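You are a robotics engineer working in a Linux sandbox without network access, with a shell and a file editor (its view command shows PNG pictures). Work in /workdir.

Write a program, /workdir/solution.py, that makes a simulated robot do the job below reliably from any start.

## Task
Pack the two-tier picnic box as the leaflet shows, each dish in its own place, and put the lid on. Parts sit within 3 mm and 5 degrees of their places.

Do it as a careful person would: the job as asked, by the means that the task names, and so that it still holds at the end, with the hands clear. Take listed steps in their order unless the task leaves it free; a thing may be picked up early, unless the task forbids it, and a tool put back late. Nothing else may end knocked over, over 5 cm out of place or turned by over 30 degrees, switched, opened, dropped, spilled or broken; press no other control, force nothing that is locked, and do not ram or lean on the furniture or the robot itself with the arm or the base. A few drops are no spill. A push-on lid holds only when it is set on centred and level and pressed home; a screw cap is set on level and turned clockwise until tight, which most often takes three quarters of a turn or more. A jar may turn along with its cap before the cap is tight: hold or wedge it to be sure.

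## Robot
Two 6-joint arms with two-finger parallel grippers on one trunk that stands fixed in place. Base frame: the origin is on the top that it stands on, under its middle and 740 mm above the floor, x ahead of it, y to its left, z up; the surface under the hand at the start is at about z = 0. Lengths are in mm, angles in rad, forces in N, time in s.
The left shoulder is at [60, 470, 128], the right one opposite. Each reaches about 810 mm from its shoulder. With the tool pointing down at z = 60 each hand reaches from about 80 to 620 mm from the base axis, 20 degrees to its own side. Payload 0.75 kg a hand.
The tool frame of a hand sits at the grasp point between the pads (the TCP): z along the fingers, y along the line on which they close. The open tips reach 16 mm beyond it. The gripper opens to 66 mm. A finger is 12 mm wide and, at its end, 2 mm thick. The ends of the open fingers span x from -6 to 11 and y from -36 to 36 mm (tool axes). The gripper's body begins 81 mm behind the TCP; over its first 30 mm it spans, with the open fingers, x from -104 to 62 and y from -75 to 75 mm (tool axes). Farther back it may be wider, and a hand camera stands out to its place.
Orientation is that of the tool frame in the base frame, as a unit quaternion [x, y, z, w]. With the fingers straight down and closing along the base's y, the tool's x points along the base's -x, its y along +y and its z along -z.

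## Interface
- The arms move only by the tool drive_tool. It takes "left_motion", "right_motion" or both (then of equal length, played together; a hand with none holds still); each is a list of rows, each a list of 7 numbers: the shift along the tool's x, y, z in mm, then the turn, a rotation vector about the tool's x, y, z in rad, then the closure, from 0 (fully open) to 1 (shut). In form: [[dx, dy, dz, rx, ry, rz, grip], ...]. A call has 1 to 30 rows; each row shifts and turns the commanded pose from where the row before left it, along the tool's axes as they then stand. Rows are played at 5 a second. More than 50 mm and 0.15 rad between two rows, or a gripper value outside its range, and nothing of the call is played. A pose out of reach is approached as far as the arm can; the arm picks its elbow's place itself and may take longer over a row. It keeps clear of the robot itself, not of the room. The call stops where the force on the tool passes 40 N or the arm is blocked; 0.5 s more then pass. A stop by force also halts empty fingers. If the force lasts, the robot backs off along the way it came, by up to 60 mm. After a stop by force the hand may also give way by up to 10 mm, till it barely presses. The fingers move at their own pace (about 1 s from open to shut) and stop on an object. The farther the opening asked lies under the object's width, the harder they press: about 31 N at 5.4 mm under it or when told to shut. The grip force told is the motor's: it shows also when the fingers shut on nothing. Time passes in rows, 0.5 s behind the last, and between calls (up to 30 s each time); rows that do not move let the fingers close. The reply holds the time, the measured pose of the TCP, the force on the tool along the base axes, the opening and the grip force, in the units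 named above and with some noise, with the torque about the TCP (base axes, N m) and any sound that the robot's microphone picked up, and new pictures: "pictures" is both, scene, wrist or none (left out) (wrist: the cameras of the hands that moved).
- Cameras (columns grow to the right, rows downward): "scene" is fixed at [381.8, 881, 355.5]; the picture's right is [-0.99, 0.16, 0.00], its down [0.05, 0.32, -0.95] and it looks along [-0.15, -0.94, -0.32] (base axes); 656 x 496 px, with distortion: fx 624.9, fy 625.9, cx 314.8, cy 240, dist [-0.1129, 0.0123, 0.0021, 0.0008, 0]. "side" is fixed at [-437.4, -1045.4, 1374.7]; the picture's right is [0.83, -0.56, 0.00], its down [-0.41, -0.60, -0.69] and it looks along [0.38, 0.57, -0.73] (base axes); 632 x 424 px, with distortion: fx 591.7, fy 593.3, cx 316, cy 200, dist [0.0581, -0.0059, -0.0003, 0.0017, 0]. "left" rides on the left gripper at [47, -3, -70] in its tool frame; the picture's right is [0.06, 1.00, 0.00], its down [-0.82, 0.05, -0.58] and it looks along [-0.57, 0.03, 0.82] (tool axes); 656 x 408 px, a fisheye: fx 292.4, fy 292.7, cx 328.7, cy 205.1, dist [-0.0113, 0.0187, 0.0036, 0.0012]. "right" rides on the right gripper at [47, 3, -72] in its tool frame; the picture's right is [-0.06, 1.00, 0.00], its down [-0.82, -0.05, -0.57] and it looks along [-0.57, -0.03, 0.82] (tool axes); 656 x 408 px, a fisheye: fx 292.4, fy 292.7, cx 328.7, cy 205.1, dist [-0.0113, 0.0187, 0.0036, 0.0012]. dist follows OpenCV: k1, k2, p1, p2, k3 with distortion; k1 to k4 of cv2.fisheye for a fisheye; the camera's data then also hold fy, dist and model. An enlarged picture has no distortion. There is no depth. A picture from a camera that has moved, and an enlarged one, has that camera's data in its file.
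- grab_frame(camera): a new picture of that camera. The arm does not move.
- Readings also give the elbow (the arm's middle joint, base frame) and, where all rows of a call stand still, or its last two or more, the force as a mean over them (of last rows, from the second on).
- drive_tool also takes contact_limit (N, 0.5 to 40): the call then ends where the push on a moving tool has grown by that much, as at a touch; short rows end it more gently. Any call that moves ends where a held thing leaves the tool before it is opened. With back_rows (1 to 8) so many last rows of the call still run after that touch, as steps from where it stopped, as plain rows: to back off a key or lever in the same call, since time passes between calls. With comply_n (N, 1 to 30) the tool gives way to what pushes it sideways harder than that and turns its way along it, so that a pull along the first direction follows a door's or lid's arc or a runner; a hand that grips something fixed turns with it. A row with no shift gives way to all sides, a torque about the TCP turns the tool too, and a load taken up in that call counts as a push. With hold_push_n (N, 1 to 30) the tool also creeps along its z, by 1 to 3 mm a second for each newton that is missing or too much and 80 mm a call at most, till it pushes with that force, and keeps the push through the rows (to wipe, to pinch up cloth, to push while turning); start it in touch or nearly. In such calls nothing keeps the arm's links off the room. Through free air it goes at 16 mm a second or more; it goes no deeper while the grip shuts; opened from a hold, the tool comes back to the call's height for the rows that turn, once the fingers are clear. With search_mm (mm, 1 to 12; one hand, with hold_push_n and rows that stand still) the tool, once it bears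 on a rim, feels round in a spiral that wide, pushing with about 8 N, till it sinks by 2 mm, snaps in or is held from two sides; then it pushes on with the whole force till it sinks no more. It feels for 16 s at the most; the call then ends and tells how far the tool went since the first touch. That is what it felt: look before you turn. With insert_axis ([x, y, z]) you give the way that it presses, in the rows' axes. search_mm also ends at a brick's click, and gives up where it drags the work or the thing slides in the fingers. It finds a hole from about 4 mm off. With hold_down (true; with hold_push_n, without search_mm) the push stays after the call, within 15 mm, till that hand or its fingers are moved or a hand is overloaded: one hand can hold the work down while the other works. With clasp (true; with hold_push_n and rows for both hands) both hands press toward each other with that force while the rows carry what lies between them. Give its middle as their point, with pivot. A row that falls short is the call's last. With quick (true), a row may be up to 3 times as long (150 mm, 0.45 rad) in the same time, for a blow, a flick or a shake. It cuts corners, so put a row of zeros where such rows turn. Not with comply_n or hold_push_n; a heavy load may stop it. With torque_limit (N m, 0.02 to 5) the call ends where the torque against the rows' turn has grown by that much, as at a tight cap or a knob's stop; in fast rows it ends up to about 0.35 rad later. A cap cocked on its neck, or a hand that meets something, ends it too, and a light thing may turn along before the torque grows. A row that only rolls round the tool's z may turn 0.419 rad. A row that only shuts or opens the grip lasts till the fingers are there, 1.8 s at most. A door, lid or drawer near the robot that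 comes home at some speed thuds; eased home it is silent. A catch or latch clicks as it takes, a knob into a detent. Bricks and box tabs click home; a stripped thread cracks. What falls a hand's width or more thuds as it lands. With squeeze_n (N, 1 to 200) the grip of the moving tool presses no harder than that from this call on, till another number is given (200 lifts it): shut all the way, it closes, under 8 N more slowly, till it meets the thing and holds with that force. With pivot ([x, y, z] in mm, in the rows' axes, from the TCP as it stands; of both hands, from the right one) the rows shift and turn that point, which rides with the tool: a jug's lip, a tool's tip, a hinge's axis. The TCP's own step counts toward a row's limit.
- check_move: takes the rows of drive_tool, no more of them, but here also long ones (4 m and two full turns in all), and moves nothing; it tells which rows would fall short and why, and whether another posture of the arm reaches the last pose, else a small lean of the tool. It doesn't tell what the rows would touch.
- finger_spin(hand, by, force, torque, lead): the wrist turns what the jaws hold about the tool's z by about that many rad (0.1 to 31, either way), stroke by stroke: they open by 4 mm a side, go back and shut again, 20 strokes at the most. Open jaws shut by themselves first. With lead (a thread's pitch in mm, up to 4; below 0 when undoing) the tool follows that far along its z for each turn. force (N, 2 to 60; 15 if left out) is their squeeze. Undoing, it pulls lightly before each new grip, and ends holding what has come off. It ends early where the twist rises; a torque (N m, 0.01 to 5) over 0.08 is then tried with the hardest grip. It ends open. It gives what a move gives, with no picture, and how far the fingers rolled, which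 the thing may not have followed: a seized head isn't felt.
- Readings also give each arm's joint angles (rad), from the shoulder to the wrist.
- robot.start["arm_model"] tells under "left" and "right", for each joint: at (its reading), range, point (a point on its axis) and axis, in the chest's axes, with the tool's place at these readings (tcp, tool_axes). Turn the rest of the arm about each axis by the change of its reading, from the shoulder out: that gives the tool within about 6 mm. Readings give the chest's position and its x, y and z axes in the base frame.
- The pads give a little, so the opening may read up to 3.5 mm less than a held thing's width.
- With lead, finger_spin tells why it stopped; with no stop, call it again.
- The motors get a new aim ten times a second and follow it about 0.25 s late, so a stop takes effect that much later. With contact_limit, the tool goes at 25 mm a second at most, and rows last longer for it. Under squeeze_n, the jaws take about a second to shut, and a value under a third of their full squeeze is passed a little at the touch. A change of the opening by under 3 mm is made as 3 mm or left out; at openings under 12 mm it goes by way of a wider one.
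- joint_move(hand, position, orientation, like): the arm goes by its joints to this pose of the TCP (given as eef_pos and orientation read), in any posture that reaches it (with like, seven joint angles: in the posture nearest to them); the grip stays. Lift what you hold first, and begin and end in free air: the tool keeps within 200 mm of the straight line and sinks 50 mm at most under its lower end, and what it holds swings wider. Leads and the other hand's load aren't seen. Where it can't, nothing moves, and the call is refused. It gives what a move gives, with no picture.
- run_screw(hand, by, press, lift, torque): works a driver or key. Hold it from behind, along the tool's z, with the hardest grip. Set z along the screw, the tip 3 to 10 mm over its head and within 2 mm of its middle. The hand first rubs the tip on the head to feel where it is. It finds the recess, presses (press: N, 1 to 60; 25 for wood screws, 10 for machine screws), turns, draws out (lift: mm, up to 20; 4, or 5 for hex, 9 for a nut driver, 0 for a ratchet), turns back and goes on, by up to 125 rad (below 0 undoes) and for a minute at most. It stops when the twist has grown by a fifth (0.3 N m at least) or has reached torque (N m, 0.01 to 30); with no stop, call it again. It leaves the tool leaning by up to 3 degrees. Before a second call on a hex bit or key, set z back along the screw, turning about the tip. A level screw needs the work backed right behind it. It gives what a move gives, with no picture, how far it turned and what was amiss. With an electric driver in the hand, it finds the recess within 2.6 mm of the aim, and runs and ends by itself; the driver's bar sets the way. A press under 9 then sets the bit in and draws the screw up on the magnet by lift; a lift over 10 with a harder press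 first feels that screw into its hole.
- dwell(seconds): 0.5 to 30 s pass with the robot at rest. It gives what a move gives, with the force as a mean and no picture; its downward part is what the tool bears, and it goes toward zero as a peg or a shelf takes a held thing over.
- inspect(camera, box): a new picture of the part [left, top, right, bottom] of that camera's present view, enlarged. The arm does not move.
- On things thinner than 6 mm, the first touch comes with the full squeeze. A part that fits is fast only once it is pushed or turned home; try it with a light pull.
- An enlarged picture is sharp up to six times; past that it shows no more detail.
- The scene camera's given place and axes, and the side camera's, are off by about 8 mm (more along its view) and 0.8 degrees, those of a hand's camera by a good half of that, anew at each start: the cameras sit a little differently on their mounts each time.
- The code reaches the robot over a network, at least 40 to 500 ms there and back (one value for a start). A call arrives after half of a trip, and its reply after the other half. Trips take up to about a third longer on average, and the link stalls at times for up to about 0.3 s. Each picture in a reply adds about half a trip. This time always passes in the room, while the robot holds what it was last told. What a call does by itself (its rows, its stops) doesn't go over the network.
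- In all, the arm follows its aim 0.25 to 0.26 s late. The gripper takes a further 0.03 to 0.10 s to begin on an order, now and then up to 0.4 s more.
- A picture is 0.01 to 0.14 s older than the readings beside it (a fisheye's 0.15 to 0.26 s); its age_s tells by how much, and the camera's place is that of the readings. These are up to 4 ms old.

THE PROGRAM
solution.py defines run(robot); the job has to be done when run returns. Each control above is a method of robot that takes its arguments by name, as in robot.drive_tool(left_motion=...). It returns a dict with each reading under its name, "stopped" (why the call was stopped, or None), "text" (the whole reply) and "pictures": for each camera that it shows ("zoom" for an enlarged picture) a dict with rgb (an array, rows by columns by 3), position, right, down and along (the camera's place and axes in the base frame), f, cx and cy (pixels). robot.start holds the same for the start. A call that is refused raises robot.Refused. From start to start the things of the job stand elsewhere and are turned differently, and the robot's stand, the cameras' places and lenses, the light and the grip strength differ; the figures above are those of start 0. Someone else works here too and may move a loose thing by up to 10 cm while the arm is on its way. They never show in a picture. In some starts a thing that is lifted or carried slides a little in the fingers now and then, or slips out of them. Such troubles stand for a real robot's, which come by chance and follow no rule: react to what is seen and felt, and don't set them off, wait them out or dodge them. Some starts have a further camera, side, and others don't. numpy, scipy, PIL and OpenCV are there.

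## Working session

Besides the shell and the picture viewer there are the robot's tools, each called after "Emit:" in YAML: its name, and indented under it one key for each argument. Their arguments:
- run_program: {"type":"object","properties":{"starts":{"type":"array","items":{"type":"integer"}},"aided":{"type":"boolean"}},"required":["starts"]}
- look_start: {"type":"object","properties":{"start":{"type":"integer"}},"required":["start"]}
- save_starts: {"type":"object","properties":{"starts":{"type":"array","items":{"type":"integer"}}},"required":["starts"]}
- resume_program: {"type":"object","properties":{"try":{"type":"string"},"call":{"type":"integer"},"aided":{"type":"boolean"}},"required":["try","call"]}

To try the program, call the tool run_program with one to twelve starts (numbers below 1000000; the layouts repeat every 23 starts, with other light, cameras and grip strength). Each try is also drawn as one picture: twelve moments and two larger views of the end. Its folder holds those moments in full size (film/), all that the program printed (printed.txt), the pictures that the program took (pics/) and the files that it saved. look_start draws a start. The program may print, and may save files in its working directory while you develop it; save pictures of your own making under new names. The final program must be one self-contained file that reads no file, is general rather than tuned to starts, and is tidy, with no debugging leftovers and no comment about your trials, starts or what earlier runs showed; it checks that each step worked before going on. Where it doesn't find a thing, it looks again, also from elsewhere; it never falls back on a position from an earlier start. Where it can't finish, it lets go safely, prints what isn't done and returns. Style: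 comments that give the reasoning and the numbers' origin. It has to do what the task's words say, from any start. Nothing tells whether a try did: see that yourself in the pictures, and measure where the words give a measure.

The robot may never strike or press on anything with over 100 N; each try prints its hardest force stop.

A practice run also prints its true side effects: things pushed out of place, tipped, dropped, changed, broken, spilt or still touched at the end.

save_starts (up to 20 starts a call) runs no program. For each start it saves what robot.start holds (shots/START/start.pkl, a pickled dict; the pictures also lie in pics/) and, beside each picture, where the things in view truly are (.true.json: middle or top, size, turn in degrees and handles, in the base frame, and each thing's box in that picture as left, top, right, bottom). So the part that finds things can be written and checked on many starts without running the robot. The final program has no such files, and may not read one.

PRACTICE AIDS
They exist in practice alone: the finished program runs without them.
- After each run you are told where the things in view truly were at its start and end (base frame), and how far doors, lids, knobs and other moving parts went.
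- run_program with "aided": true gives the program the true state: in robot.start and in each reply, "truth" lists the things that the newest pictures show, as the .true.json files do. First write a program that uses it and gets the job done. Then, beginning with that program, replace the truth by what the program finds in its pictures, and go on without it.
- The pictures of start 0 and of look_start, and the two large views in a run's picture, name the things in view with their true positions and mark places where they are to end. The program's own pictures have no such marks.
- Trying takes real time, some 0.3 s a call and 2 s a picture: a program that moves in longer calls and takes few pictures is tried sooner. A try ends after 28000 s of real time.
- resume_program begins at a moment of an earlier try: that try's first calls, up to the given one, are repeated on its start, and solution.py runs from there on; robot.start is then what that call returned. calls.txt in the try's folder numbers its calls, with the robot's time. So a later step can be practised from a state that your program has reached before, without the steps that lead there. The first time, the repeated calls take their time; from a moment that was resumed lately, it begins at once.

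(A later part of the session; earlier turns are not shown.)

Emit:
run_program:
  starts: [77,78,79,80,81,82,83,84,85,86,87,88]

```text
start 77: the program ran to its end; ended at 860 s after 498 calls; force stops 0; side effects: none; picture: runs/047_start77/film.png
truly, at the start (base frame, mm): red tier middle [366.0, -271.0, 29.0], turned -92.0 degrees; black lid middle [78.0, 223.0, 21.0], turned -86.0 degrees; long gold divider middle [181.0, -17.0, 25.0], turned -91.0 degrees; short gold divider middle [221.0, -18.0, 25.0], turned -91.0 degrees; green divider middle [141.0, -17.0, 25.0], turned -91.0 degrees; black bean cup middle [175.0, -159.0, 17.0], turned 85.0 degrees; green bean cup middle [168.0, -315.0, 17.0], turned 98.0 degrees; potato salad cup middle [215.0, -232.0, 17.0], turned 83.0 degrees; carrot salad cup middle [224.0, -434.0, 17.0], turned 117.0 degrees; rice barrel middle [306.0, 180.0, 19.0], turned -86.0 degrees; rice barrel middle [306.0, 255.0, 19.0], turned -93.0 degrees; rice barrel middle [306.0, 330.0, 19.0], turned -88.0 degrees; sushi roll middle [386.0, 159.0, 18.0], turned 90.0 degrees; sushi roll middle [385.0, 223.0, 18.0], turned 160.0 degrees; sushi roll middle [385.0, 287.0, 18.0], turned -130.0 degrees; sushi roll middle [385.0, 351.0, 18.0], turned -60.0 degrees
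truly, at the end (base frame, mm): red tier middle [339.0, 0.0, 75.0], turned -90.0 degrees; black lid middle [340.0, 0.0, 119.0], turned -90.0 degrees; long gold divider middle [339.0, 0.0, 24.0], turned -90.0 degrees; short gold divider middle [339.0, 0.0, 24.0], turned 180.0 degrees; green divider middle [340.0, 0.0, 76.0], turned -90.0 degrees; black bean cup middle [302.0, 49.0, 22.0], turned 17.0 degrees; green bean cup middle [302.0, -46.0, 22.0], turned 75.0 degrees; potato salad cup middle [376.0, 48.0, 22.0], turned 53.0 degrees; carrot salad cup middle [375.0, -47.0, 22.0], turned 110.0 degrees; rice barrel middle [303.0, 0.0, 72.0], turned -90.0 degrees; rice barrel middle [302.0, 59.0, 72.0], turned -90.0 degrees; sushi roll middle [376.0, -67.0, 71.0], turned -135.0 degrees; sushi roll middle [378.0, -23.0, 71.0], turned 172.0 degrees; sushi roll middle [377.0, 23.0, 71.0], turned -130.0 degrees; sushi roll middle [379.0, 67.0, 71.0], turned -128.0 degrees; steel rice tray middle [343.0, 255.0, 6.0], turned -90.0 degrees
The box is packed and its lid is on.

start 78: the program ran to its end; ended at 1206 s after 555 calls; force stops 0; side effects: none; picture: runs/047_start78/film.png
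truly, at the start (base frame, mm): red tier middle [385.0, -223.0, 29.0], turned -89.0 degrees; black lid middle [121.0, 227.0, 21.0], turned -90.0 degrees; long gold divider middle [167.0, 12.0, 25.0], turned -91.0 degrees; short gold divider middle [207.0, 12.0, 25.0], turned -91.0 degrees; green divider middle [127.0, 13.0, 25.0], turned -91.0 degrees; black bean cup middle [256.0, -153.0, 17.0], turned 89.0 degrees; green bean cup middle [101.0, -247.0, 17.0], turned 68.0 degrees; potato salad cup middle [208.0, -276.0, 17.0], turned 119.0 degrees; carrot salad cup middle [90.0, -331.0, 17.0], turned 86.0 degrees; rice barrel middle [333.0, 237.0, 19.0], turned -75.0 degrees; rice barrel middle [319.0, 311.0, 19.0], turned -82.0 degrees; rice barrel middle [304.0, 385.0, 19.0], turned -77.0 degrees; sushi roll middle [415.0, 232.0, 18.0], turned 101.0 degrees; sushi roll middle [402.0, 295.0, 18.0], turned 171.0 degrees; sushi roll middle [390.0, 358.0, 18.0], turned -119.0 degrees; sushi roll middle [377.0, 421.0, 18.0], turned -49.0 degrees
truly, at the end (base frame, mm): red tier middle [340.0, 2.0, 75.0], turned -90.0 degrees; black lid middle [341.0, 1.0, 120.0], turned -90.0 degrees; long gold divider middle [339.0, 2.0, 24.0], turned -90.0 degrees; short gold divider middle [339.0, 1.0, 24.0], turned 180.0 degrees; green divider middle [340.0, 2.0, 76.0], turned -90.0 degrees; black bean cup middle [301.0, 50.0, 22.0], turned 65.0 degrees; green bean cup middle [303.0, -45.0, 22.0], turned 23.0 degrees; potato salad cup middle [378.0, 50.0, 22.0], turned 97.0 degrees; carrot salad cup middle [377.0, -46.0, 22.0], turned 18.0 degrees; rice barrel middle [302.0, -57.0, 72.0], turned -90.0 degrees; rice barrel middle [302.0, 2.0, 72.0], turned -90.0 degrees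; rice barrel middle [301.0, 60.0, 72.0], turned -90.0 degrees; sushi roll middle [376.0, -63.0, 71.0], turned -161.0 degrees; sushi roll middle [377.0, -21.0, 71.0], turned 179.0 degrees; sushi roll middle [378.0, 23.0, 71.0], turned -125.0 degrees; sushi roll middle [378.0, 68.0, 71.0], turned -130.0 degrees
The box is packed and its lid is on.

start 79: the program ran to its end; ended at 973 s after 533 calls; force stops 0; side effects: none; picture: runs/047_start79/film.png
truly, at the start (base frame, mm): red tier middle [350.0, -260.0, 29.0], turned -109.0 degrees; black lid middle [81.0, 236.0, 21.0], turned -88.0 degrees; long gold divider middle [143.0, 11.0, 25.0], turned -77.0 degrees; short gold divider middle [182.0, 20.0, 25.0], turned -77.0 degrees; green divider middle [104.0, 2.0, 25.0], turned -77.0 degrees; black bean cup middle [180.0, -157.0, 17.0], turned 72.0 degrees; green bean cup middle [86.0, -213.0, 17.0], turned 61.0 degrees; potato salad cup middle [192.0, -287.0, 17.0], turned 100.0 degrees; carrot salad cup middle [98.0, -303.0, 17.0], turned 129.0 degrees; rice barrel middle [311.0, 238.0, 19.0], turned -89.0 degrees; rice barrel middle [314.0, 313.0, 19.0], turned -96.0 degrees; rice barrel middle [318.0, 388.0, 19.0], turned -91.0 degrees; sushi roll middle [388.0, 213.0, 18.0], turned 87.0 degrees; sushi roll middle [392.0, 277.0, 18.0], turned 157.0 degrees; sushi roll middle [395.0, 341.0, 18.0], turned -133.0 degrees; sushi roll middle [398.0, 405.0, 18.0], turned -63.0 degrees
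truly, at the end (base frame, mm): red tier middle [340.0, 1.0, 75.0], turned -90.0 degrees; black lid middle [340.0, 1.0, 119.0], turned -90.0 degrees; long gold divider middle [340.0, 0.0, 24.0], turned -90.0 degrees; short gold divider middle [340.0, 1.0, 24.0], turned 180.0 degrees; green divider middle [340.0, 1.0, 76.0], turned -90.0 degrees; black bean cup middle [304.0, 49.0, 22.0], turned 11.0 degrees; green bean cup middle [304.0, -46.0, 22.0], turned 8.0 degrees; potato salad cup middle [377.0, 49.0, 22.0], turned 106.0 degrees; carrot salad cup middle [376.0, -46.0, 22.0], turned 62.0 degrees; rice barrel middle [302.0, -59.0, 72.0], turned -90.0 degrees; rice barrel middle [301.0, 1.0, 72.0], turned -90.0 degrees; rice barrel middle [304.0, 58.0, 72.0], turned -90.0 degrees; sushi roll middle [378.0, -64.0, 71.0], turned -161.0 degrees; sushi roll middle [377.0, -21.0, 71.0], turned 127.0 degrees; sushi roll middle [378.0, 23.0, 71.0], turned -171.0 degrees; sushi roll middle [378.0, 67.0, 71.0], turned -146.0 degrees
The box is packed and its lid is on.

start 80: the program ran to its end; ended at 889 s after 537 calls; force stops 0; side effects: none; picture: runs/047_start80/film.png
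truly, at the start (base frame, mm): red tier middle [338.0, -257.0, 29.0], turned -82.0 degrees; black lid middle [113.0, 223.0, 21.0], turned -80.0 degrees; long gold divider middle [153.0, -13.0, 25.0], turned -88.0 degrees; short gold divider middle [193.0, -12.0, 25.0], turned -88.0 degrees; green divider middle [113.0, -14.0, 25.0], turned -88.0 degrees; black bean cup middle [199.0, -157.0, 17.0], turned 82.0 degrees; green bean cup middle [152.0, -314.0, 17.0], turned 93.0 degrees; potato salad cup middle [118.0, -228.0, 17.0], turned 85.0 degrees; carrot salad cup middle [308.0, -412.0, 17.0], turned 105.0 degrees; rice barrel middle [308.0, 225.0, 19.0], turned -91.0 degrees; rice barrel middle [315.0, 299.0, 19.0], turned -98.0 degrees; rice barrel middle [322.0, 374.0, 19.0], turned -93.0 degrees; sushi roll middle [385.0, 197.0, 18.0], turned 85.0 degrees; sushi roll middle [391.0, 260.0, 18.0], turned 155.0 degrees; sushi roll middle [397.0, 324.0, 18.0], turned -135.0 degrees; sushi roll middle [403.0, 388.0, 18.0], turned -65.0 degrees
truly, at the end (base frame, mm): red tier middle [340.0, 1.0, 75.0], turned -90.0 degrees; black lid middle [340.0, 0.0, 120.0], turned -90.0 degrees; long gold divider middle [339.0, 1.0, 24.0], turned -90.0 degrees; short gold divider middle [339.0, 1.0, 24.0], turned 180.0 degrees; green divider middle [340.0, 1.0, 76.0], turned -90.0 degrees; black bean cup middle [303.0, 49.0, 22.0], turned 60.0 degrees; green bean cup middle [302.0, -45.0, 22.0], turned 64.0 degrees; potato salad cup middle [378.0, 49.0, 22.0], turned 41.0 degrees; carrot salad cup middle [378.0, -47.0, 22.0], turned 22.0 degrees; rice barrel middle [300.0, -57.0, 72.0], turned -91.0 degrees; rice barrel middle [302.0, 1.0, 72.0], turned -90.0 degrees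; rice barrel middle [302.0, 59.0, 72.0], turned -90.0 degrees; sushi roll middle [375.0, -65.0, 71.0], turned -161.0 degrees; sushi roll middle [377.0, -21.0, 71.0], turned 169.0 degrees; sushi roll middle [378.0, 23.0, 71.0], turned -173.0 degrees; sushi roll middle [378.0, 68.0, 71.0], turned -140.0 degrees
The box is packed and its lid is on.

start 81: the program ran to its end; ended at 856 s after 502 calls; force stops 0; side effects: none; picture: runs/047_start81/film.png
truly, at the start (base frame, mm): red tier middle [381.0, -266.0, 29.0], turned -98.0 degrees; black lid middle [121.0, 240.0, 21.0], turned -84.0 degrees; long gold divider middle [162.0, 20.0, 25.0], turned -93.0 degrees; short gold divider middle [202.0, 17.0, 25.0], turned -93.0 degrees; green divider middle [122.0, 22.0, 25.0], turned -93.0 degrees; black bean cup middle [140.0, -164.0, 17.0], turned 67.0 degrees; green bean cup middle [117.0, -330.0, 17.0], turned 59.0 degrees; potato salad cup middle [236.0, -186.0, 17.0], turned 114.0 degrees; carrot salad cup middle [202.0, -367.0, 17.0], turned 72.0 degrees; rice barrel middle [300.0, 238.0, 19.0], turned -95.0 degrees; rice barrel middle [312.0, 312.0, 19.0], turned -102.0 degrees; rice barrel middle [323.0, 386.0, 19.0], turned -97.0 degrees; sushi roll middle [375.0, 205.0, 18.0], turned 81.0 degrees; sushi roll middle [385.0, 268.0, 18.0], turned 151.0 degrees; sushi roll middle [395.0, 332.0, 18.0], turned -139.0 degrees; sushi roll middle [405.0, 395.0, 18.0], turned -69.0 degrees
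truly, at the end (base frame, mm): red tier middle [340.0, 0.0, 75.0], turned -90.0 degrees; black lid middle [341.0, 0.0, 119.0], turned -90.0 degrees; long gold divider middle [340.0, 1.0, 24.0], turned -90.0 degrees; short gold divider middle [340.0, 1.0, 24.0], turned 180.0 degrees; green divider middle [340.0, 1.0, 76.0], turned -90.0 degrees; black bean cup middle [303.0, 48.0, 22.0], turned -1.0 degrees; green bean cup middle [304.0, -47.0, 22.0], turned 0.0 degrees; potato salad cup middle [379.0, 49.0, 22.0], turned 77.0 degrees; carrot salad cup middle [378.0, -48.0, 22.0], turned 42.0 degrees; rice barrel middle [301.0, -58.0, 72.0], turned -90.0 degrees; rice barrel middle [304.0, 0.0, 72.0], turned -90.0 degrees; rice barrel middle [302.0, 58.0, 72.0], turned -90.0 degrees; sushi roll middle [377.0, -67.0, 71.0], turned -160.0 degrees; sushi roll middle [377.0, -22.0, 71.0], turned 129.0 degrees; sushi roll middle [377.0, 22.0, 71.0], turned -168.0 degrees; sushi roll middle [377.0, 67.0, 71.0], turned -143.0 degrees
The box is packed and its lid is on.

start 82: the program ran to its end; ended at 1122 s after 543 calls; force stops 0; side effects: none; picture: runs/047_start82/film.png
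truly, at the start (base frame, mm): red tier middle [354.0, -263.0, 29.0], turned -104.0 degrees; black lid middle [139.0, 250.0, 21.0], turned -96.0 degrees; long gold divider middle [152.0, 9.0, 25.0], turned -70.0 degrees; short gold divider middle [189.0, 22.0, 25.0], turned -70.0 degrees; green divider middle [114.0, -4.0, 25.0], turned -70.0 degrees; black bean cup middle [200.0, -150.0, 17.0], turned 69.0 degrees; green bean cup middle [105.0, -221.0, 17.0], turned 81.0 degrees; potato salad cup middle [185.0, -255.0, 17.0], turned 65.0 degrees; carrot salad cup middle [136.0, -351.0, 17.0], turned 109.0 degrees; rice barrel middle [294.0, 188.0, 19.0], turned -86.0 degrees; rice barrel middle [295.0, 263.0, 19.0], turned -93.0 degrees; rice barrel middle [296.0, 338.0, 19.0], turned -88.0 degrees; sushi roll middle [373.0, 167.0, 18.0], turned 90.0 degrees; sushi roll middle [374.0, 231.0, 18.0], turned 160.0 degrees; sushi roll middle [374.0, 295.0, 18.0], turned -130.0 degrees; sushi roll middle [375.0, 359.0, 18.0], turned -60.0 degrees
truly, at the end (base frame, mm): red tier middle [339.0, 2.0, 75.0], turned -90.0 degrees; black lid middle [340.0, 2.0, 119.0], turned -90.0 degrees; long gold divider middle [339.0, 2.0, 24.0], turned -90.0 degrees; short gold divider middle [339.0, 2.0, 24.0], turned 180.0 degrees; green divider middle [339.0, 2.0, 76.0], turned -90.0 degrees; black bean cup middle [303.0, 50.0, 22.0], turned 9.0 degrees; green bean cup middle [301.0, -44.0, 22.0], turned 28.0 degrees; potato salad cup middle [377.0, 51.0, 22.0], turned 28.0 degrees; carrot salad cup middle [378.0, -46.0, 22.0], turned 58.0 degrees; rice barrel middle [301.0, -56.0, 72.0], turned -90.0 degrees; rice barrel middle [301.0, 2.0, 72.0], turned -90.0 degrees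; rice barrel middle [301.0, 60.0, 72.0], turned -90.0 degrees; sushi roll middle [375.0, -65.0, 71.0], turned -151.0 degrees; sushi roll middle [377.0, -21.0, 71.0], turned 167.0 degrees; sushi roll middle [376.0, 24.0, 71.0], turned -130.0 degrees; sushi roll middle [377.0, 67.0, 71.0], turned -129.0 degrees
rice barrel: it is not where it was
The box is packed and its lid is on.

start 83: the program ran to its end; ended at 1088 s after 574 calls; force stops 0; side effects: none; picture: runs/047_start83/film.png
truly, at the start (base frame, mm): red tier middle [357.0, -244.0, 29.0], turned -88.0 degrees; black lid middle [169.0, 258.0, 21.0], turned -89.0 degrees; long gold divider middle [127.0, 6.0, 25.0], turned -99.0 degrees; short gold divider middle [166.0, 0.0, 25.0], turned -99.0 degrees; green divider middle [87.0, 12.0, 25.0], turned -99.0 degrees; black bean cup middle [125.0, -139.0, 17.0], turned 61.0 degrees; green bean cup middle [93.0, -308.0, 17.0], turned 112.0 degrees; potato salad cup middle [211.0, -276.0, 17.0], turned 89.0 degrees; carrot salad cup middle [219.0, -363.0, 17.0], turned 99.0 degrees; rice barrel middle [333.0, 217.0, 19.0], turned -83.0 degrees; rice barrel middle [329.0, 292.0, 19.0], turned -90.0 degrees; rice barrel middle [325.0, 367.0, 19.0], turned -85.0 degrees; sushi roll middle [413.0, 201.0, 18.0], turned 93.0 degrees; sushi roll middle [409.0, 264.0, 18.0], turned 163.0 degrees; sushi roll middle [406.0, 328.0, 18.0], turned -127.0 degrees; sushi roll middle [403.0, 392.0, 18.0], turned -57.0 degrees
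truly, at the end (base frame, mm): red tier middle [339.0, 1.0, 75.0], turned -90.0 degrees; black lid middle [339.0, 1.0, 119.0], turned -90.0 degrees; long gold divider middle [339.0, 1.0, 24.0], turned -90.0 degrees; short gold divider middle [339.0, 1.0, 24.0], turned 180.0 degrees; green divider middle [340.0, 1.0, 76.0], turned -90.0 degrees; black bean cup middle [302.0, 50.0, 22.0], turned -13.0 degrees; green bean cup middle [301.0, -46.0, 22.0], turned 67.0 degrees; potato salad cup middle [379.0, 50.0, 22.0], turned 66.0 degrees; carrot salad cup middle [377.0, -47.0, 22.0], turned 77.0 degrees; rice barrel middle [302.0, -57.0, 72.0], turned -90.0 degrees; rice barrel middle [302.0, 1.0, 72.0], turned -90.0 degrees; rice barrel middle [302.0, 60.0, 72.0], turned -90.0 degrees; sushi roll middle [377.0, -66.0, 71.0], turned -153.0 degrees; sushi roll middle [377.0, -21.0, 71.0], turned 171.0 degrees; sushi roll middle [376.0, 24.0, 71.0], turned -133.0 degrees; sushi roll middle [377.0, 68.0, 71.0], turned -135.0 degrees
The box is packed and its lid is on.

start 84: the program ran to its end; ended at 1139 s after 653 calls; force stops 0; side effects: none; picture: runs/047_start84/film.png
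truly, at the start (base frame, mm): red tier middle [350.0, -243.0, 29.0], turned -94.0 degrees; black lid middle [97.0, 243.0, 21.0], turned -74.0 degrees; long gold divider middle [184.0, -3.0, 25.0], turned -84.0 degrees; short gold divider middle [223.0, 1.0, 25.0], turned -84.0 degrees; green divider middle [144.0, -7.0, 25.0], turned -84.0 degrees; black bean cup middle [147.0, -163.0, 17.0], turned 121.0 degrees; green bean cup middle [129.0, -254.0, 17.0], turned 97.0 degrees; potato salad cup middle [213.0, -289.0, 17.0], turned 70.0 degrees; carrot salad cup middle [263.0, -460.0, 17.0], turned 53.0 degrees; rice barrel middle [333.0, 244.0, 19.0], turned -91.0 degrees; rice barrel middle [339.0, 319.0, 19.0], turned -98.0 degrees; rice barrel middle [346.0, 394.0, 19.0], turned -93.0 degrees; sushi roll middle [410.0, 217.0, 18.0], turned 85.0 degrees; sushi roll middle [416.0, 280.0, 18.0], turned 155.0 degrees; sushi roll middle [421.0, 344.0, 18.0], turned -135.0 degrees; sushi roll middle [426.0, 408.0, 18.0], turned -65.0 degrees
truly, at the end (base frame, mm): red tier middle [340.0, 1.0, 75.0], turned -90.0 degrees; black lid middle [340.0, 1.0, 119.0], turned -90.0 degrees; long gold divider middle [339.0, 1.0, 24.0], turned -90.0 degrees; short gold divider middle [339.0, 1.0, 24.0], turned 180.0 degrees; green divider middle [340.0, 2.0, 76.0], turned -90.0 degrees; black bean cup middle [302.0, 48.0, 22.0], turned 53.0 degrees; green bean cup middle [302.0, -46.0, 22.0], turned 51.0 degrees; potato salad cup middle [377.0, 48.0, 22.0], turned 77.0 degrees; carrot salad cup middle [377.0, -46.0, 22.0], turned 52.0 degrees; rice barrel middle [300.0, -58.0, 72.0], turned -90.0 degrees; rice barrel middle [301.0, 2.0, 72.0], turned -90.0 degrees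; rice barrel middle [303.0, 60.0, 72.0], turned -90.0 degrees; sushi roll middle [376.0, -65.0, 71.0], turned -161.0 degrees; sushi roll middle [377.0, -22.0, 71.0], turned 123.0 degrees; sushi roll middle [379.0, 23.0, 71.0], turned -173.0 degrees; sushi roll middle [379.0, 67.0, 71.0], turned -135.0 degrees
green divider: the right arm was stopped: stopped in row 6 (right hand): the held thing left the tool; the commanded pose is now the measured one
rice barrel: the left arm was stopped: stopped in row 7 (left hand): the held thing left the tool; the commanded pose is now the measured one
sushi roll: it is not where it was
sushi roll: it is not where it was
The box is packed and its lid is on.

start 85: the program ran to its end; ended at 1053 s after 550 calls; force stops 0; side effects: none; picture: runs/047_start85/film.png
truly, at the start (base frame, mm): red tier middle [348.0, -270.0, 29.0], turned -99.0 degrees; black lid middle [143.0, 249.0, 21.0], turned -67.0 degrees; long gold divider middle [176.0, -2.0, 25.0], turned -82.0 degrees; short gold divider middle [215.0, 4.0, 25.0], turned -82.0 degrees; green divider middle [136.0, -8.0, 25.0], turned -82.0 degrees; black bean cup middle [142.0, -156.0, 17.0], turned 73.0 degrees; green bean cup middle [168.0, -318.0, 17.0], turned 117.0 degrees; potato salad cup middle [200.0, -242.0, 17.0], turned 90.0 degrees; carrot salad cup middle [299.0, -440.0, 17.0], turned 78.0 degrees; rice barrel middle [338.0, 240.0, 19.0], turned -84.0 degrees; rice barrel middle [336.0, 315.0, 19.0], turned -91.0 degrees; rice barrel middle [333.0, 390.0, 19.0], turned -86.0 degrees; sushi roll middle [418.0, 222.0, 18.0], turned 92.0 degrees; sushi roll middle [416.0, 286.0, 18.0], turned 162.0 degrees; sushi roll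 middle [414.0, 349.0, 18.0], turned -128.0 degrees; sushi roll middle [412.0, 413.0, 18.0], turned -58.0 degrees
truly, at the end (base frame, mm): red tier middle [341.0, 1.0, 75.0], turned -90.0 degrees; black lid middle [341.0, 1.0, 119.0], turned -90.0 degrees; long gold divider middle [340.0, 1.0, 24.0], turned -90.0 degrees; short gold divider middle [340.0, 1.0, 24.0], turned 180.0 degrees; green divider middle [340.0, 2.0, 76.0], turned -90.0 degrees; black bean cup middle [302.0, 49.0, 22.0], turned 6.0 degrees; green bean cup middle [304.0, -47.0, 22.0], turned 95.0 degrees; potato salad cup middle [379.0, 49.0, 22.0], turned 53.0 degrees; carrot salad cup middle [378.0, -47.0, 22.0], turned 75.0 degrees; rice barrel middle [302.0, -57.0, 72.0], turned -90.0 degrees; rice barrel middle [302.0, 2.0, 72.0], turned -90.0 degrees; rice barrel middle [303.0, 60.0, 72.0], turned -90.0 degrees; sushi roll middle [378.0, -65.0, 71.0], turned -152.0 degrees; sushi roll middle [378.0, -21.0, 71.0], turned 162.0 degrees; sushi roll middle [378.0, 23.0, 71.0], turned -164.0 degrees; sushi roll middle [378.0, 68.0, 71.0], turned -135.0 degrees
The box is packed and its lid is on.

start 86: the program ran to its end; ended at 967 s after 475 calls; force stops 0; side effects: none; picture: runs/047_start86/film.png
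truly, at the start (base frame, mm): red tier middle [380.0, -281.0, 29.0], turned -99.0 degrees; black lid middle [166.0, 269.0, 21.0], turned -107.0 degrees; long gold divider middle [135.0, -39.0, 25.0], turned -96.0 degrees; short gold divider middle [175.0, -44.0, 25.0], turned -96.0 degrees; green divider middle [95.0, -35.0, 25.0], turned -96.0 degrees; black bean cup middle [200.0, -160.0, 17.0], turned 90.0 degrees; green bean cup middle [193.0, -315.0, 17.0], turned 84.0 degrees; potato salad cup middle [110.0, -191.0, 17.0], turned 93.0 degrees; carrot salad cup middle [237.0, -413.0, 17.0], turned 119.0 degrees; rice barrel middle [340.0, 234.0, 19.0], turned -85.0 degrees; rice barrel middle [339.0, 309.0, 19.0], turned -92.0 degrees; rice barrel middle [337.0, 384.0, 19.0], turned -87.0 degrees; sushi roll middle [420.0, 215.0, 18.0], turned 91.0 degrees; sushi roll middle [419.0, 279.0, 18.0], turned 161.0 degrees; sushi roll middle [417.0, 343.0, 18.0], turned -129.0 degrees; sushi roll middle [416.0, 407.0, 18.0], turned -59.0 degrees
truly, at the end (base frame, mm): red tier middle [339.0, 0.0, 75.0], turned -90.0 degrees; black lid middle [340.0, 0.0, 119.0], turned -90.0 degrees; long gold divider middle [340.0, 1.0, 24.0], turned -90.0 degrees; short gold divider middle [340.0, 1.0, 24.0], turned 180.0 degrees; green divider middle [339.0, 0.0, 76.0], turned -90.0 degrees; black bean cup middle [303.0, 47.0, 22.0], turned 28.0 degrees; green bean cup middle [303.0, -48.0, 22.0], turned 62.0 degrees; potato salad cup middle [378.0, 48.0, 22.0], turned 33.0 degrees; carrot salad cup middle [376.0, -48.0, 22.0], turned 103.0 degrees; rice barrel middle [301.0, 0.0, 72.0], turned -90.0 degrees; rice barrel middle [301.0, 58.0, 72.0], turned -90.0 degrees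; sushi roll middle [376.0, -67.0, 71.0], turned -157.0 degrees; sushi roll middle [376.0, -23.0, 71.0], turned 168.0 degrees; sushi roll middle [377.0, 22.0, 71.0], turned -166.0 degrees; sushi roll middle [377.0, 66.0, 71.0], turned -142.0 degrees; steel rice tray middle [376.0, 310.0, 6.0], turned -89.0 degrees
The box is packed and its lid is on.

start 87: the program ran to its end; ended at 1180 s after 725 calls; force stops 0; side effects: none; picture: runs/047_start87/film.png
truly, at the start (base frame, mm): red tier middle [354.0, -281.0, 29.0], turned -77.0 degrees; black lid middle [120.0, 229.0, 21.0], turned -89.0 degrees; long gold divider middle [170.0, -20.0, 25.0], turned -80.0 degrees; short gold divider middle [209.0, -13.0, 25.0], turned -80.0 degrees; green divider middle [131.0, -27.0, 25.0], turned -80.0 degrees; black bean cup middle [149.0, -169.0, 17.0], turned 85.0 degrees; green bean cup middle [109.0, -259.0, 17.0], turned 123.0 degrees; potato salad cup middle [211.0, -257.0, 17.0], turned 88.0 degrees; carrot salad cup middle [268.0, -469.0, 17.0], turned 112.0 degrees; rice barrel middle [322.0, 222.0, 19.0], turned -92.0 degrees; rice barrel middle [329.0, 297.0, 19.0], turned -99.0 degrees; rice barrel middle [337.0, 372.0, 19.0], turned -94.0 degrees; sushi roll middle [398.0, 194.0, 18.0], turned 84.0 degrees; sushi roll middle [405.0, 257.0, 18.0], turned 154.0 degrees; sushi roll middle [411.0, 321.0, 18.0], turned -136.0 degrees; sushi roll middle [418.0, 385.0, 18.0], turned -66.0 degrees
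truly, at the end (base frame, mm): red tier middle [339.0, -1.0, 75.0], turned -91.0 degrees; black lid middle [340.0, -1.0, 119.0], turned -91.0 degrees; long gold divider middle [339.0, 0.0, 24.0], turned -90.0 degrees; short gold divider middle [339.0, 0.0, 24.0], turned 180.0 degrees; green divider middle [339.0, -1.0, 76.0], turned -91.0 degrees; black bean cup middle [303.0, 47.0, 22.0], turned 16.0 degrees; green bean cup middle [301.0, -48.0, 22.0], turned 77.0 degrees; potato salad cup middle [378.0, 46.0, 22.0], turned 64.0 degrees; rice barrel middle [300.0, -59.0, 72.0], turned -90.0 degrees; rice barrel middle [302.0, 0.0, 72.0], turned -90.0 degrees; rice barrel middle [301.0, 58.0, 72.0], turned -91.0 degrees; sushi roll middle [376.0, -66.0, 71.0], turned -153.0 degrees; sushi roll middle [377.0, -24.0, 71.0], turned 133.0 degrees; sushi roll middle [378.0, 22.0, 71.0], turned -175.0 degrees; sushi roll middle [379.0, 65.0, 71.0], turned -136.0 degrees; steel rice tray middle [366.0, 293.0, 6.0], turned -96.0 degrees
The box is packed and its lid is on.

start 88: the program ran to its end; ended at 898 s after 536 calls; force stops 0; side effects: none; picture: runs/047_start88/film.png
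truly, at the start (base frame, mm): red tier middle [338.0, -237.0, 29.0], turned -97.0 degrees; black lid middle [157.0, 231.0, 21.0], turned -95.0 degrees; long gold divider middle [150.0, -18.0, 25.0], turned -109.0 degrees; short gold divider middle [188.0, -31.0, 25.0], turned -109.0 degrees; green divider middle [112.0, -5.0, 25.0], turned -109.0 degrees; black bean cup middle [191.0, -161.0, 17.0], turned 96.0 degrees; green bean cup middle [188.0, -316.0, 17.0], turned 104.0 degrees; potato salad cup middle [107.0, -159.0, 17.0], turned 80.0 degrees; carrot salad cup middle [194.0, -446.0, 17.0], turned 82.0 degrees; rice barrel middle [318.0, 240.0, 19.0], turned -83.0 degrees; rice barrel middle [314.0, 315.0, 19.0], turned -90.0 degrees; rice barrel middle [309.0, 390.0, 19.0], turned -85.0 degrees; sushi roll middle [398.0, 224.0, 18.0], turned 93.0 degrees; sushi roll middle [395.0, 288.0, 18.0], turned 163.0 degrees; sushi roll middle [391.0, 352.0, 18.0], turned -127.0 degrees; sushi roll middle [387.0, 416.0, 18.0], turned -57.0 degrees
truly, at the end (base frame, mm): red tier middle [340.0, 2.0, 75.0], turned -90.0 degrees; black lid middle [340.0, 3.0, 120.0], turned -90.0 degrees; long gold divider middle [340.0, 2.0, 24.0], turned -90.0 degrees; short gold divider middle [340.0, 2.0, 24.0], turned 180.0 degrees; green divider middle [340.0, 2.0, 76.0], turned -90.0 degrees; black bean cup middle [303.0, 50.0, 22.0], turned 36.0 degrees; green bean cup middle [303.0, -46.0, 22.0], turned 104.0 degrees; potato salad cup middle [378.0, 50.0, 22.0], turned 26.0 degrees; carrot salad cup middle [377.0, -45.0, 22.0], turned 82.0 degrees; rice barrel middle [302.0, -55.0, 72.0], turned -90.0 degrees; rice barrel middle [301.0, 3.0, 72.0], turned -90.0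 degrees; rice barrel middle [301.0, 61.0, 72.0], turned -90.0 degrees; sushi roll middle [375.0, -64.0, 71.0], turned -162.0 degrees; sushi roll middle [377.0, -20.0, 71.0], turned 170.0 degrees; sushi roll middle [378.0, 25.0, 71.0], turned -172.0 degrees; sushi roll middle [377.0, 68.0, 71.0], turned -139.0 degrees
The box is packed and its lid is on.
```

```bash
cd /workdir && cat > dev/judge.py <<'E'
"""rows: start | red x y yaw | lid x y | long x y yaw | short x y | green x y | bb gb pot car | barrels | rolls   (n n = not in view)"""
import sys,numpy as np
PL=[(-37.5,47.5),(-37.5,-47.5),(37.5,47.5),(37.5,-47.5)],[(-37.5,-58),(-37.5,0),(-37.5,58),(37.5,-66),(37.5,-22),(37.5,22),(37.5,66)]
def err(p,c,yaw,pl):
    a=np.radians(yaw+90);R=np.array([[np.cos(a),-np.sin(a)],[np.sin(a),np.cos(a)]]);return np.linalg.norm(p-c-np.array(pl)@R.T,axis=1)
for l in open(sys.argv[1]):
    if not l.strip(): continue
    f=[np.array([float('nan' if x=='n' else x) for x in s.split()]) for s in l.split('|')]
    s,red,lid,lg,sg,gr,cups,bar,rol=f;black=(lg[:2]+sg)/2;top=np.r_[bar,rol].reshape(-1,2);cups=cups.reshape(-1,2);rc=(red[:2]+gr)/2
    own=np.r_[err(cups,black,lg[2],PL[0]),err(top,rc,red[2],PL[1])]
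    base=np.r_[err(cups,black,lg[2],PL[0]),err(top,black,lg[2],PL[1])]
    ab=np.r_[err(cups,np.array([340,0]),-90,PL[0]),err(top,np.array([340,0]),-90,PL[1])]
    print(int(s[0]),'worst dish: own tier %.1f, black tier %.1f, table %.1f;'%tuple(np.nanmax(e) for e in(own,base,ab)),'box moved',black-(340,0),'red-black',rc-black,'lid-red',lid-rc,'unseen',int(np.isnan(own).sum()))
E
cat > dev/end047.txt <<'E'
77|339 0 -90|340 0|339 0 -90|339 0|340 0|302 49 302 -46 376 48 375 -47|n n 303 0 302 59|376 -67 378 -23 377 23 379 67
78|340 2 -90|341 1|339 2 -90|339 1|340 2|301 50 303 -45 378 50 377 -46|302 -57 302 2 301 60|376 -63 377 -21 378 23 378 68
79|340 1 -90|340 1|340 0 -90|340 1|340 1|304 49 304 -46 377 49 376 -46|302 -59 301 1 304 58|378 -64 377 -21 378 23 378 67
80|340 1 -90|340 0|339 1 -90|339 1|340 1|303 49 302 -45 378 49 378 -47|300 -57 302 1 302 59|375 -65 377 -21 378 23 378 68
81|340 0 -90|341 0|340 1 -90|340 1|340 1|303 48 304 -47 379 49 378 -48|301 -58 304 0 302 58|377 -67 377 -22 377 22 377 67
82|339 2 -90|340 2|339 2 -90|339 2|339 2|303 50 301 -44 377 51 378 -46|301 -56 301 2 301 60|375 -65 377 -21 376 24 377 67
83|339 1 -90|339 1|339 1 -90|339 1|340 1|302 50 301 -46 379 50 377 -47|302 -57 302 1 302 60|377 -66 377 -21 376 24 377 68
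84|340 1 -90|340 1|339 1 -90|339 1|340 2|302 48 302 -46 377 48 377 -46|300 -58 301 2 303 60|376 -65 377 -22 379 23 379 67
85|341 1 -90|341 1|340 1 -90|340 1|340 2|302 49 304 -47 379 49 378 -47|302 -57 302 2 303 60|378 -65 378 -21 378 23 378 68
86|339 0 -90|340 0|340 1 -90|340 1|339 0|303 47 303 -48 378 48 376 -48|n n 301 0 301 58|376 -67 376 -23 377 22 377 66
87|339 -1 -91|340 -1|339 0 -90|339 0|339 -1|303 47 301 -48 378 46 n n|300 -59 302 0 301 58|376 -66 377 -24 378 22 379 65
88|340 2 -90|340 3|340 2 -90|340 2|340 2|303 50 303 -46 378 50 377 -45|302 -55 301 3 301 61|375 -64 377 -20 378 25 377 68
E
python3 dev/judge.py dev/end047.txt; cmp solution.py runs/047_start88/solution.py && echo same; ls runs/047_start77/pics | wc -l; ls runs/047_start77/pics | tail -40 | grep png | tr '\n' ' '; tail -3 runs/047_start77/calls.txt
```

```text
77 worst dish: own tier 2.2, black tier 2.7, table 2.5; box moved [-1.  0.] red-black [0.5 0. ] lid-red [0.5 0. ] unseen 1
78 worst dish: own tier 1.8, black tier 1.8, table 3.4; box moved [-1.   1.5] red-black [1.  0.5] lid-red [ 1. -1.] unseen 0
79 worst dish: own tier 2.1, black tier 1.8, table 2.1; box moved [0.  0.5] red-black [0.  0.5] lid-red [0. 0.] unseen 0
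80 worst dish: own tier 2.5, black tier 1.8, table 2.7; box moved [-1.  1.] red-black [1. 0.] lid-red [ 0. -1.] unseen 0
81 worst dish: own tier 1.6, black tier 2.1, table 2.1; box moved [0. 1.] red-black [ 0.  -0.5] lid-red [ 1.  -0.5] unseen 0
82 worst dish: own tier 1.8, black tier 1.8, table 3.8; box moved [-1.  2.] red-black [0. 0.] lid-red [1. 0.] unseen 0
83 worst dish: own tier 2.9, black tier 2.9, table 2.9; box moved [-1.  1.] red-black [0.5 0. ] lid-red [-0.5  0. ] unseen 0
84 worst dish: own tier 2.9, black tier 2.5, table 2.5; box moved [-1.  1.] red-black [1.  0.5] lid-red [ 0.  -0.5] unseen 0
85 worst dish: own tier 1.6, black tier 1.6, table 2.1; box moved [0. 1.] red-black [0.5 0.5] lid-red [ 0.5 -0.5] unseen 0
86 worst dish: own tier 2.1, black tier 2.5, table 1.8; box moved [0. 1.] red-black [-1. -1.] lid-red [1. 0.] unseen 1
87 worst dish: own tier 2.1, black tier 2.7, table 2.7; box moved [-1.  0.] red-black [ 0. -1.] lid-red [1. 0.] unseen 1
88 worst dish: own tier 2.5, black tier 2.5, table 3.4; box moved [0. 2.] red-black [0. 0.] lid-red [0. 1.] unseen 0
same
240
484_right.png 486_zoom.png 489_right.png 493_left.png 495_zoom.png 498_left.png 501_left.png 503_zoom.png 506_left.png 511_right.png 515_left.png 518_left.png 521_left.png 524_left.png 533_zoom.png 535_zoom.png 537_zoom.png 541_zoom.png 543_zoom.png 547_zoom.png 496 851.5 s inspect
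497 855.8 s drive_tool
498 860.5 s drive_tool
```

View /workdir/runs/047_start77/film.png

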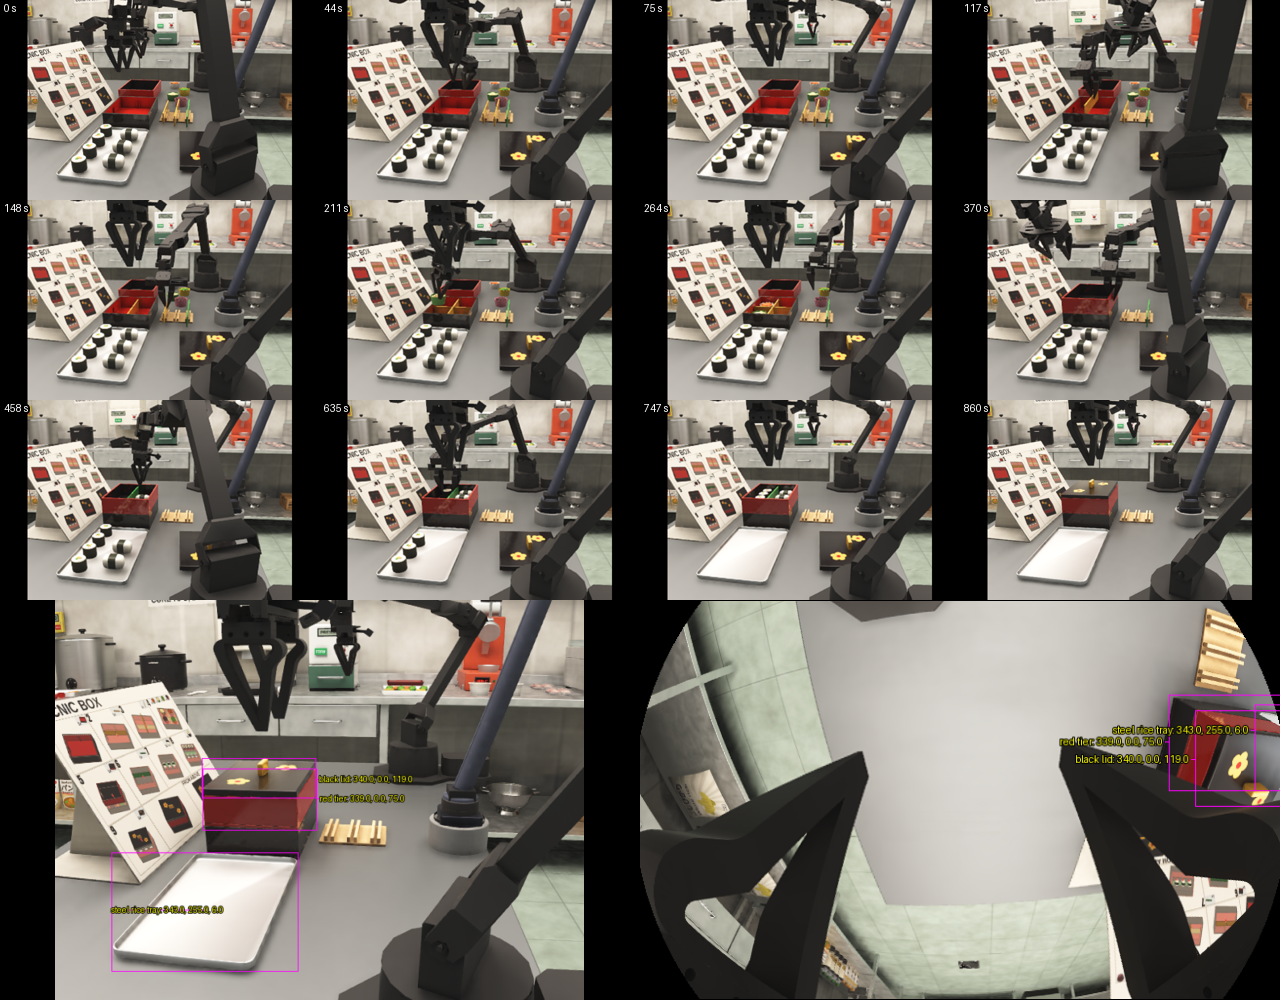

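```bash
cd /workdir && cmp solution.py /tmp/solution_047.py && echo same && ls runs | tail -15 && cat dev/judge.py && python3 dev/judge.py dev/end047.txt
```

```text
same
045_start75
045_start76
046_start68
047_start77
047_start78
047_start79
047_start80
047_start81
047_start82
047_start83
047_start84
047_start85
047_start86
047_start87
047_start88
"""rows: start | red x y yaw | lid x y | long x y yaw | short x y | green x y | bb gb pot car | barrels | rolls   (n n = not in view)"""
import sys,numpy as np
PL=[(-37.5,47.5),(-37.5,-47.5),(37.5,47.5),(37.5,-47.5)],[(-37.5,-58),(-37.5,0),(-37.5,58),(37.5,-66),(37.5,-22),(37.5,22),(37.5,66)]
def err(p,c,yaw,pl):
    a=np.radians(yaw+90);R=np.array([[np.cos(a),-np.sin(a)],[np.sin(a),np.cos(a)]]);return np.linalg.norm(p-c-np.array(pl)@R.T,axis=1)
for l in open(sys.argv[1]):
    if not l.strip(): continue
    f=[np.array([float('nan' if x=='n' else x) for x in s.split()]) for s in l.split('|')]
    s,red,lid,lg,sg,gr,cups,bar,rol=f;black=(lg[:2]+sg)/2;top=np.r_[bar,rol].reshape(-1,2);cups=cups.reshape(-1,2);rc=(red[:2]+gr)/2
    own=np.r_[err(cups,black,lg[2],PL[0]),err(top,rc,red[2],PL[1])]
    base=np.r_[err(cups,black,lg[2],PL[0]),err(top,black,lg[2],PL[1])]
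    ab=np.r_[err(cups,np.array([340,0]),-90,PL[0]),err(top,np.array([340,0]),-90,PL[1])]
    print(int(s[0]),'worst dish: own tier %.1f, black tier %.1f, table %.1f;'%tuple(np.nanmax(e) for e in(own,base,ab)),'box moved',black-(340,0),'red-black',rc-black,'lid-red',lid-rc,'unseen',int(np.isnan(own).sum()))
77 worst dish: own tier 2.2, black tier 2.7, table 2.5; box moved [-1.  0.] red-black [0.5 0. ] lid-red [0.5 0. ] unseen 1
78 worst dish: own tier 1.8, black tier 1.8, table 3.4; box moved [-1.   1.5] red-black [1.  0.5] lid-red [ 1. -1.] unseen 0
79 worst dish: own tier 2.1, black tier 1.8, table 2.1; box moved [0.  0.5] red-black [0.  0.5] lid-red [0. 0.] unseen 0
80 worst dish: own tier 2.5, black tier 1.8, table 2.7; box moved [-1.  1.] red-black [1. 0.] lid-red [ 0. -1.] unseen 0
81 worst dish: own tier 1.6, black tier 2.1, table 2.1; box moved [0. 1.] red-black [ 0.  -0.5] lid-red [ 1.  -0.5] unseen 0
82 worst dish: own tier 1.8, black tier 1.8, table 3.8; box moved [-1.  2.] red-black [0. 0.] lid-red [1. 0.] unseen 0
83 worst dish: own tier 2.9, black tier 2.9, table 2.9; box moved [-1.  1.] red-black [0.5 0. ] lid-red [-0.5  0. ] unseen 0
84 worst dish: own tier 2.9, black tier 2.5, table 2.5; box moved [-1.  1.] red-black [1.  0.5] lid-red [ 0.  -0.5] unseen 0
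85 worst dish: own tier 1.6, black tier 1.6, table 2.1; box moved [0. 1.] red-black [0.5 0.5] lid-red [ 0.5 -0.5] unseen 0
86 worst dish: own tier 2.1, black tier 2.5, table 1.8; box moved [0. 1.] red-black [-1. -1.] lid-red [1. 0.] unseen 1
87 worst dish: own tier 2.1, black tier 2.7, table 2.7; box moved [-1.  0.] red-black [ 0. -1.] lid-red [1. 0.] unseen 1
88 worst dish: own tier 2.5, black tier 2.5, table 3.4; box moved [0. 2.] red-black [0. 0.] lid-red [0. 1.] unseen 0
```

```bash
cd /workdir && wc -l src/* && cat runs/047_start77/printed.txt && ls runs/047_start77 && ls runs/047_start77/pics | tail -30 && tail -60 runs/047_start77/calls.txt
```

```text
   112 src/10_geom.py
    94 src/20_view.py
   281 src/30_arm.py
   195 src/40_fit.py
   420 src/50_things.py
    71 src/60_calibrate.py
   114 src/70_plan.py
   703 src/80_pack.py
    28 src/90_run.py
  2018 total
The box is packed and its lid is on.
calls.txt
film
film.png
pics
printed.txt
solution.py
498_left.json
498_left.png
501_left.json
501_left.png
503_zoom.json
503_zoom.png
506_left.json
506_left.png
511_right.json
511_right.png
515_left.json
515_left.png
518_left.json
518_left.png
521_left.json
521_left.png
524_left.json
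524_left.png
533_zoom.json
533_zoom.png
535_zoom.json
535_zoom.png
537_zoom.json
537_zoom.png
541_zoom.json
541_zoom.png
543_zoom.json
543_zoom.png
547_zoom.json
547_zoom.png
439 756.7 s drive_tool
440 756.8 s grab_frame
441 757.1 s check_move
442 761.0 s drive_tool
443 765.2 s drive_tool
444 765.3 s grab_frame
445 767.7 s drive_tool
446 767.8 s inspect
447 768.1 s check_move
448 770.7 s drive_tool
449 770.8 s grab_frame
450 771.2 s check_move
451 773.4 s drive_tool
452 773.5 s grab_frame
453 775.9 s drive_tool
454 776.0 s inspect
455 776.3 s check_move
456 778.5 s drive_tool
457 778.7 s grab_frame
458 779.6 s check_move
459 783.5 s drive_tool
460 789.3 s drive_tool
461 789.4 s grab_frame
462 789.9 s check_move
463 795.7 s drive_tool
464 800.0 s drive_tool
465 800.1 s grab_frame
466 800.8 s check_move
467 803.0 s drive_tool
468 803.1 s grab_frame
469 804.0 s check_move
470 807.0 s drive_tool
471 807.1 s grab_frame
472 807.4 s check_move
473 811.4 s drive_tool
474 811.5 s grab_frame
475 815.4 s drive_tool
476 816.4 s drive_tool
477 818.5 s drive_tool
478 820.7 s drive_tool
479 822.7 s drive_tool
480 827.7 s drive_tool
481 832.6 s drive_tool
482 832.7 s inspect
483 835.2 s drive_tool
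484 835.3 s inspect
485 836.6 s drive_tool
486 836.7 s inspect
487 838.1 s drive_tool
488 839.1 s drive_tool
489 841.5 s drive_tool
490 841.6 s inspect
491 845.1 s drive_tool
492 845.2 s inspect
493 846.9 s drive_tool
494 849.4 s drive_tool
495 851.4 s drive_tool
496 851.5 s inspect
497 855.8 s drive_tool
498 860.5 s drive_tool
```

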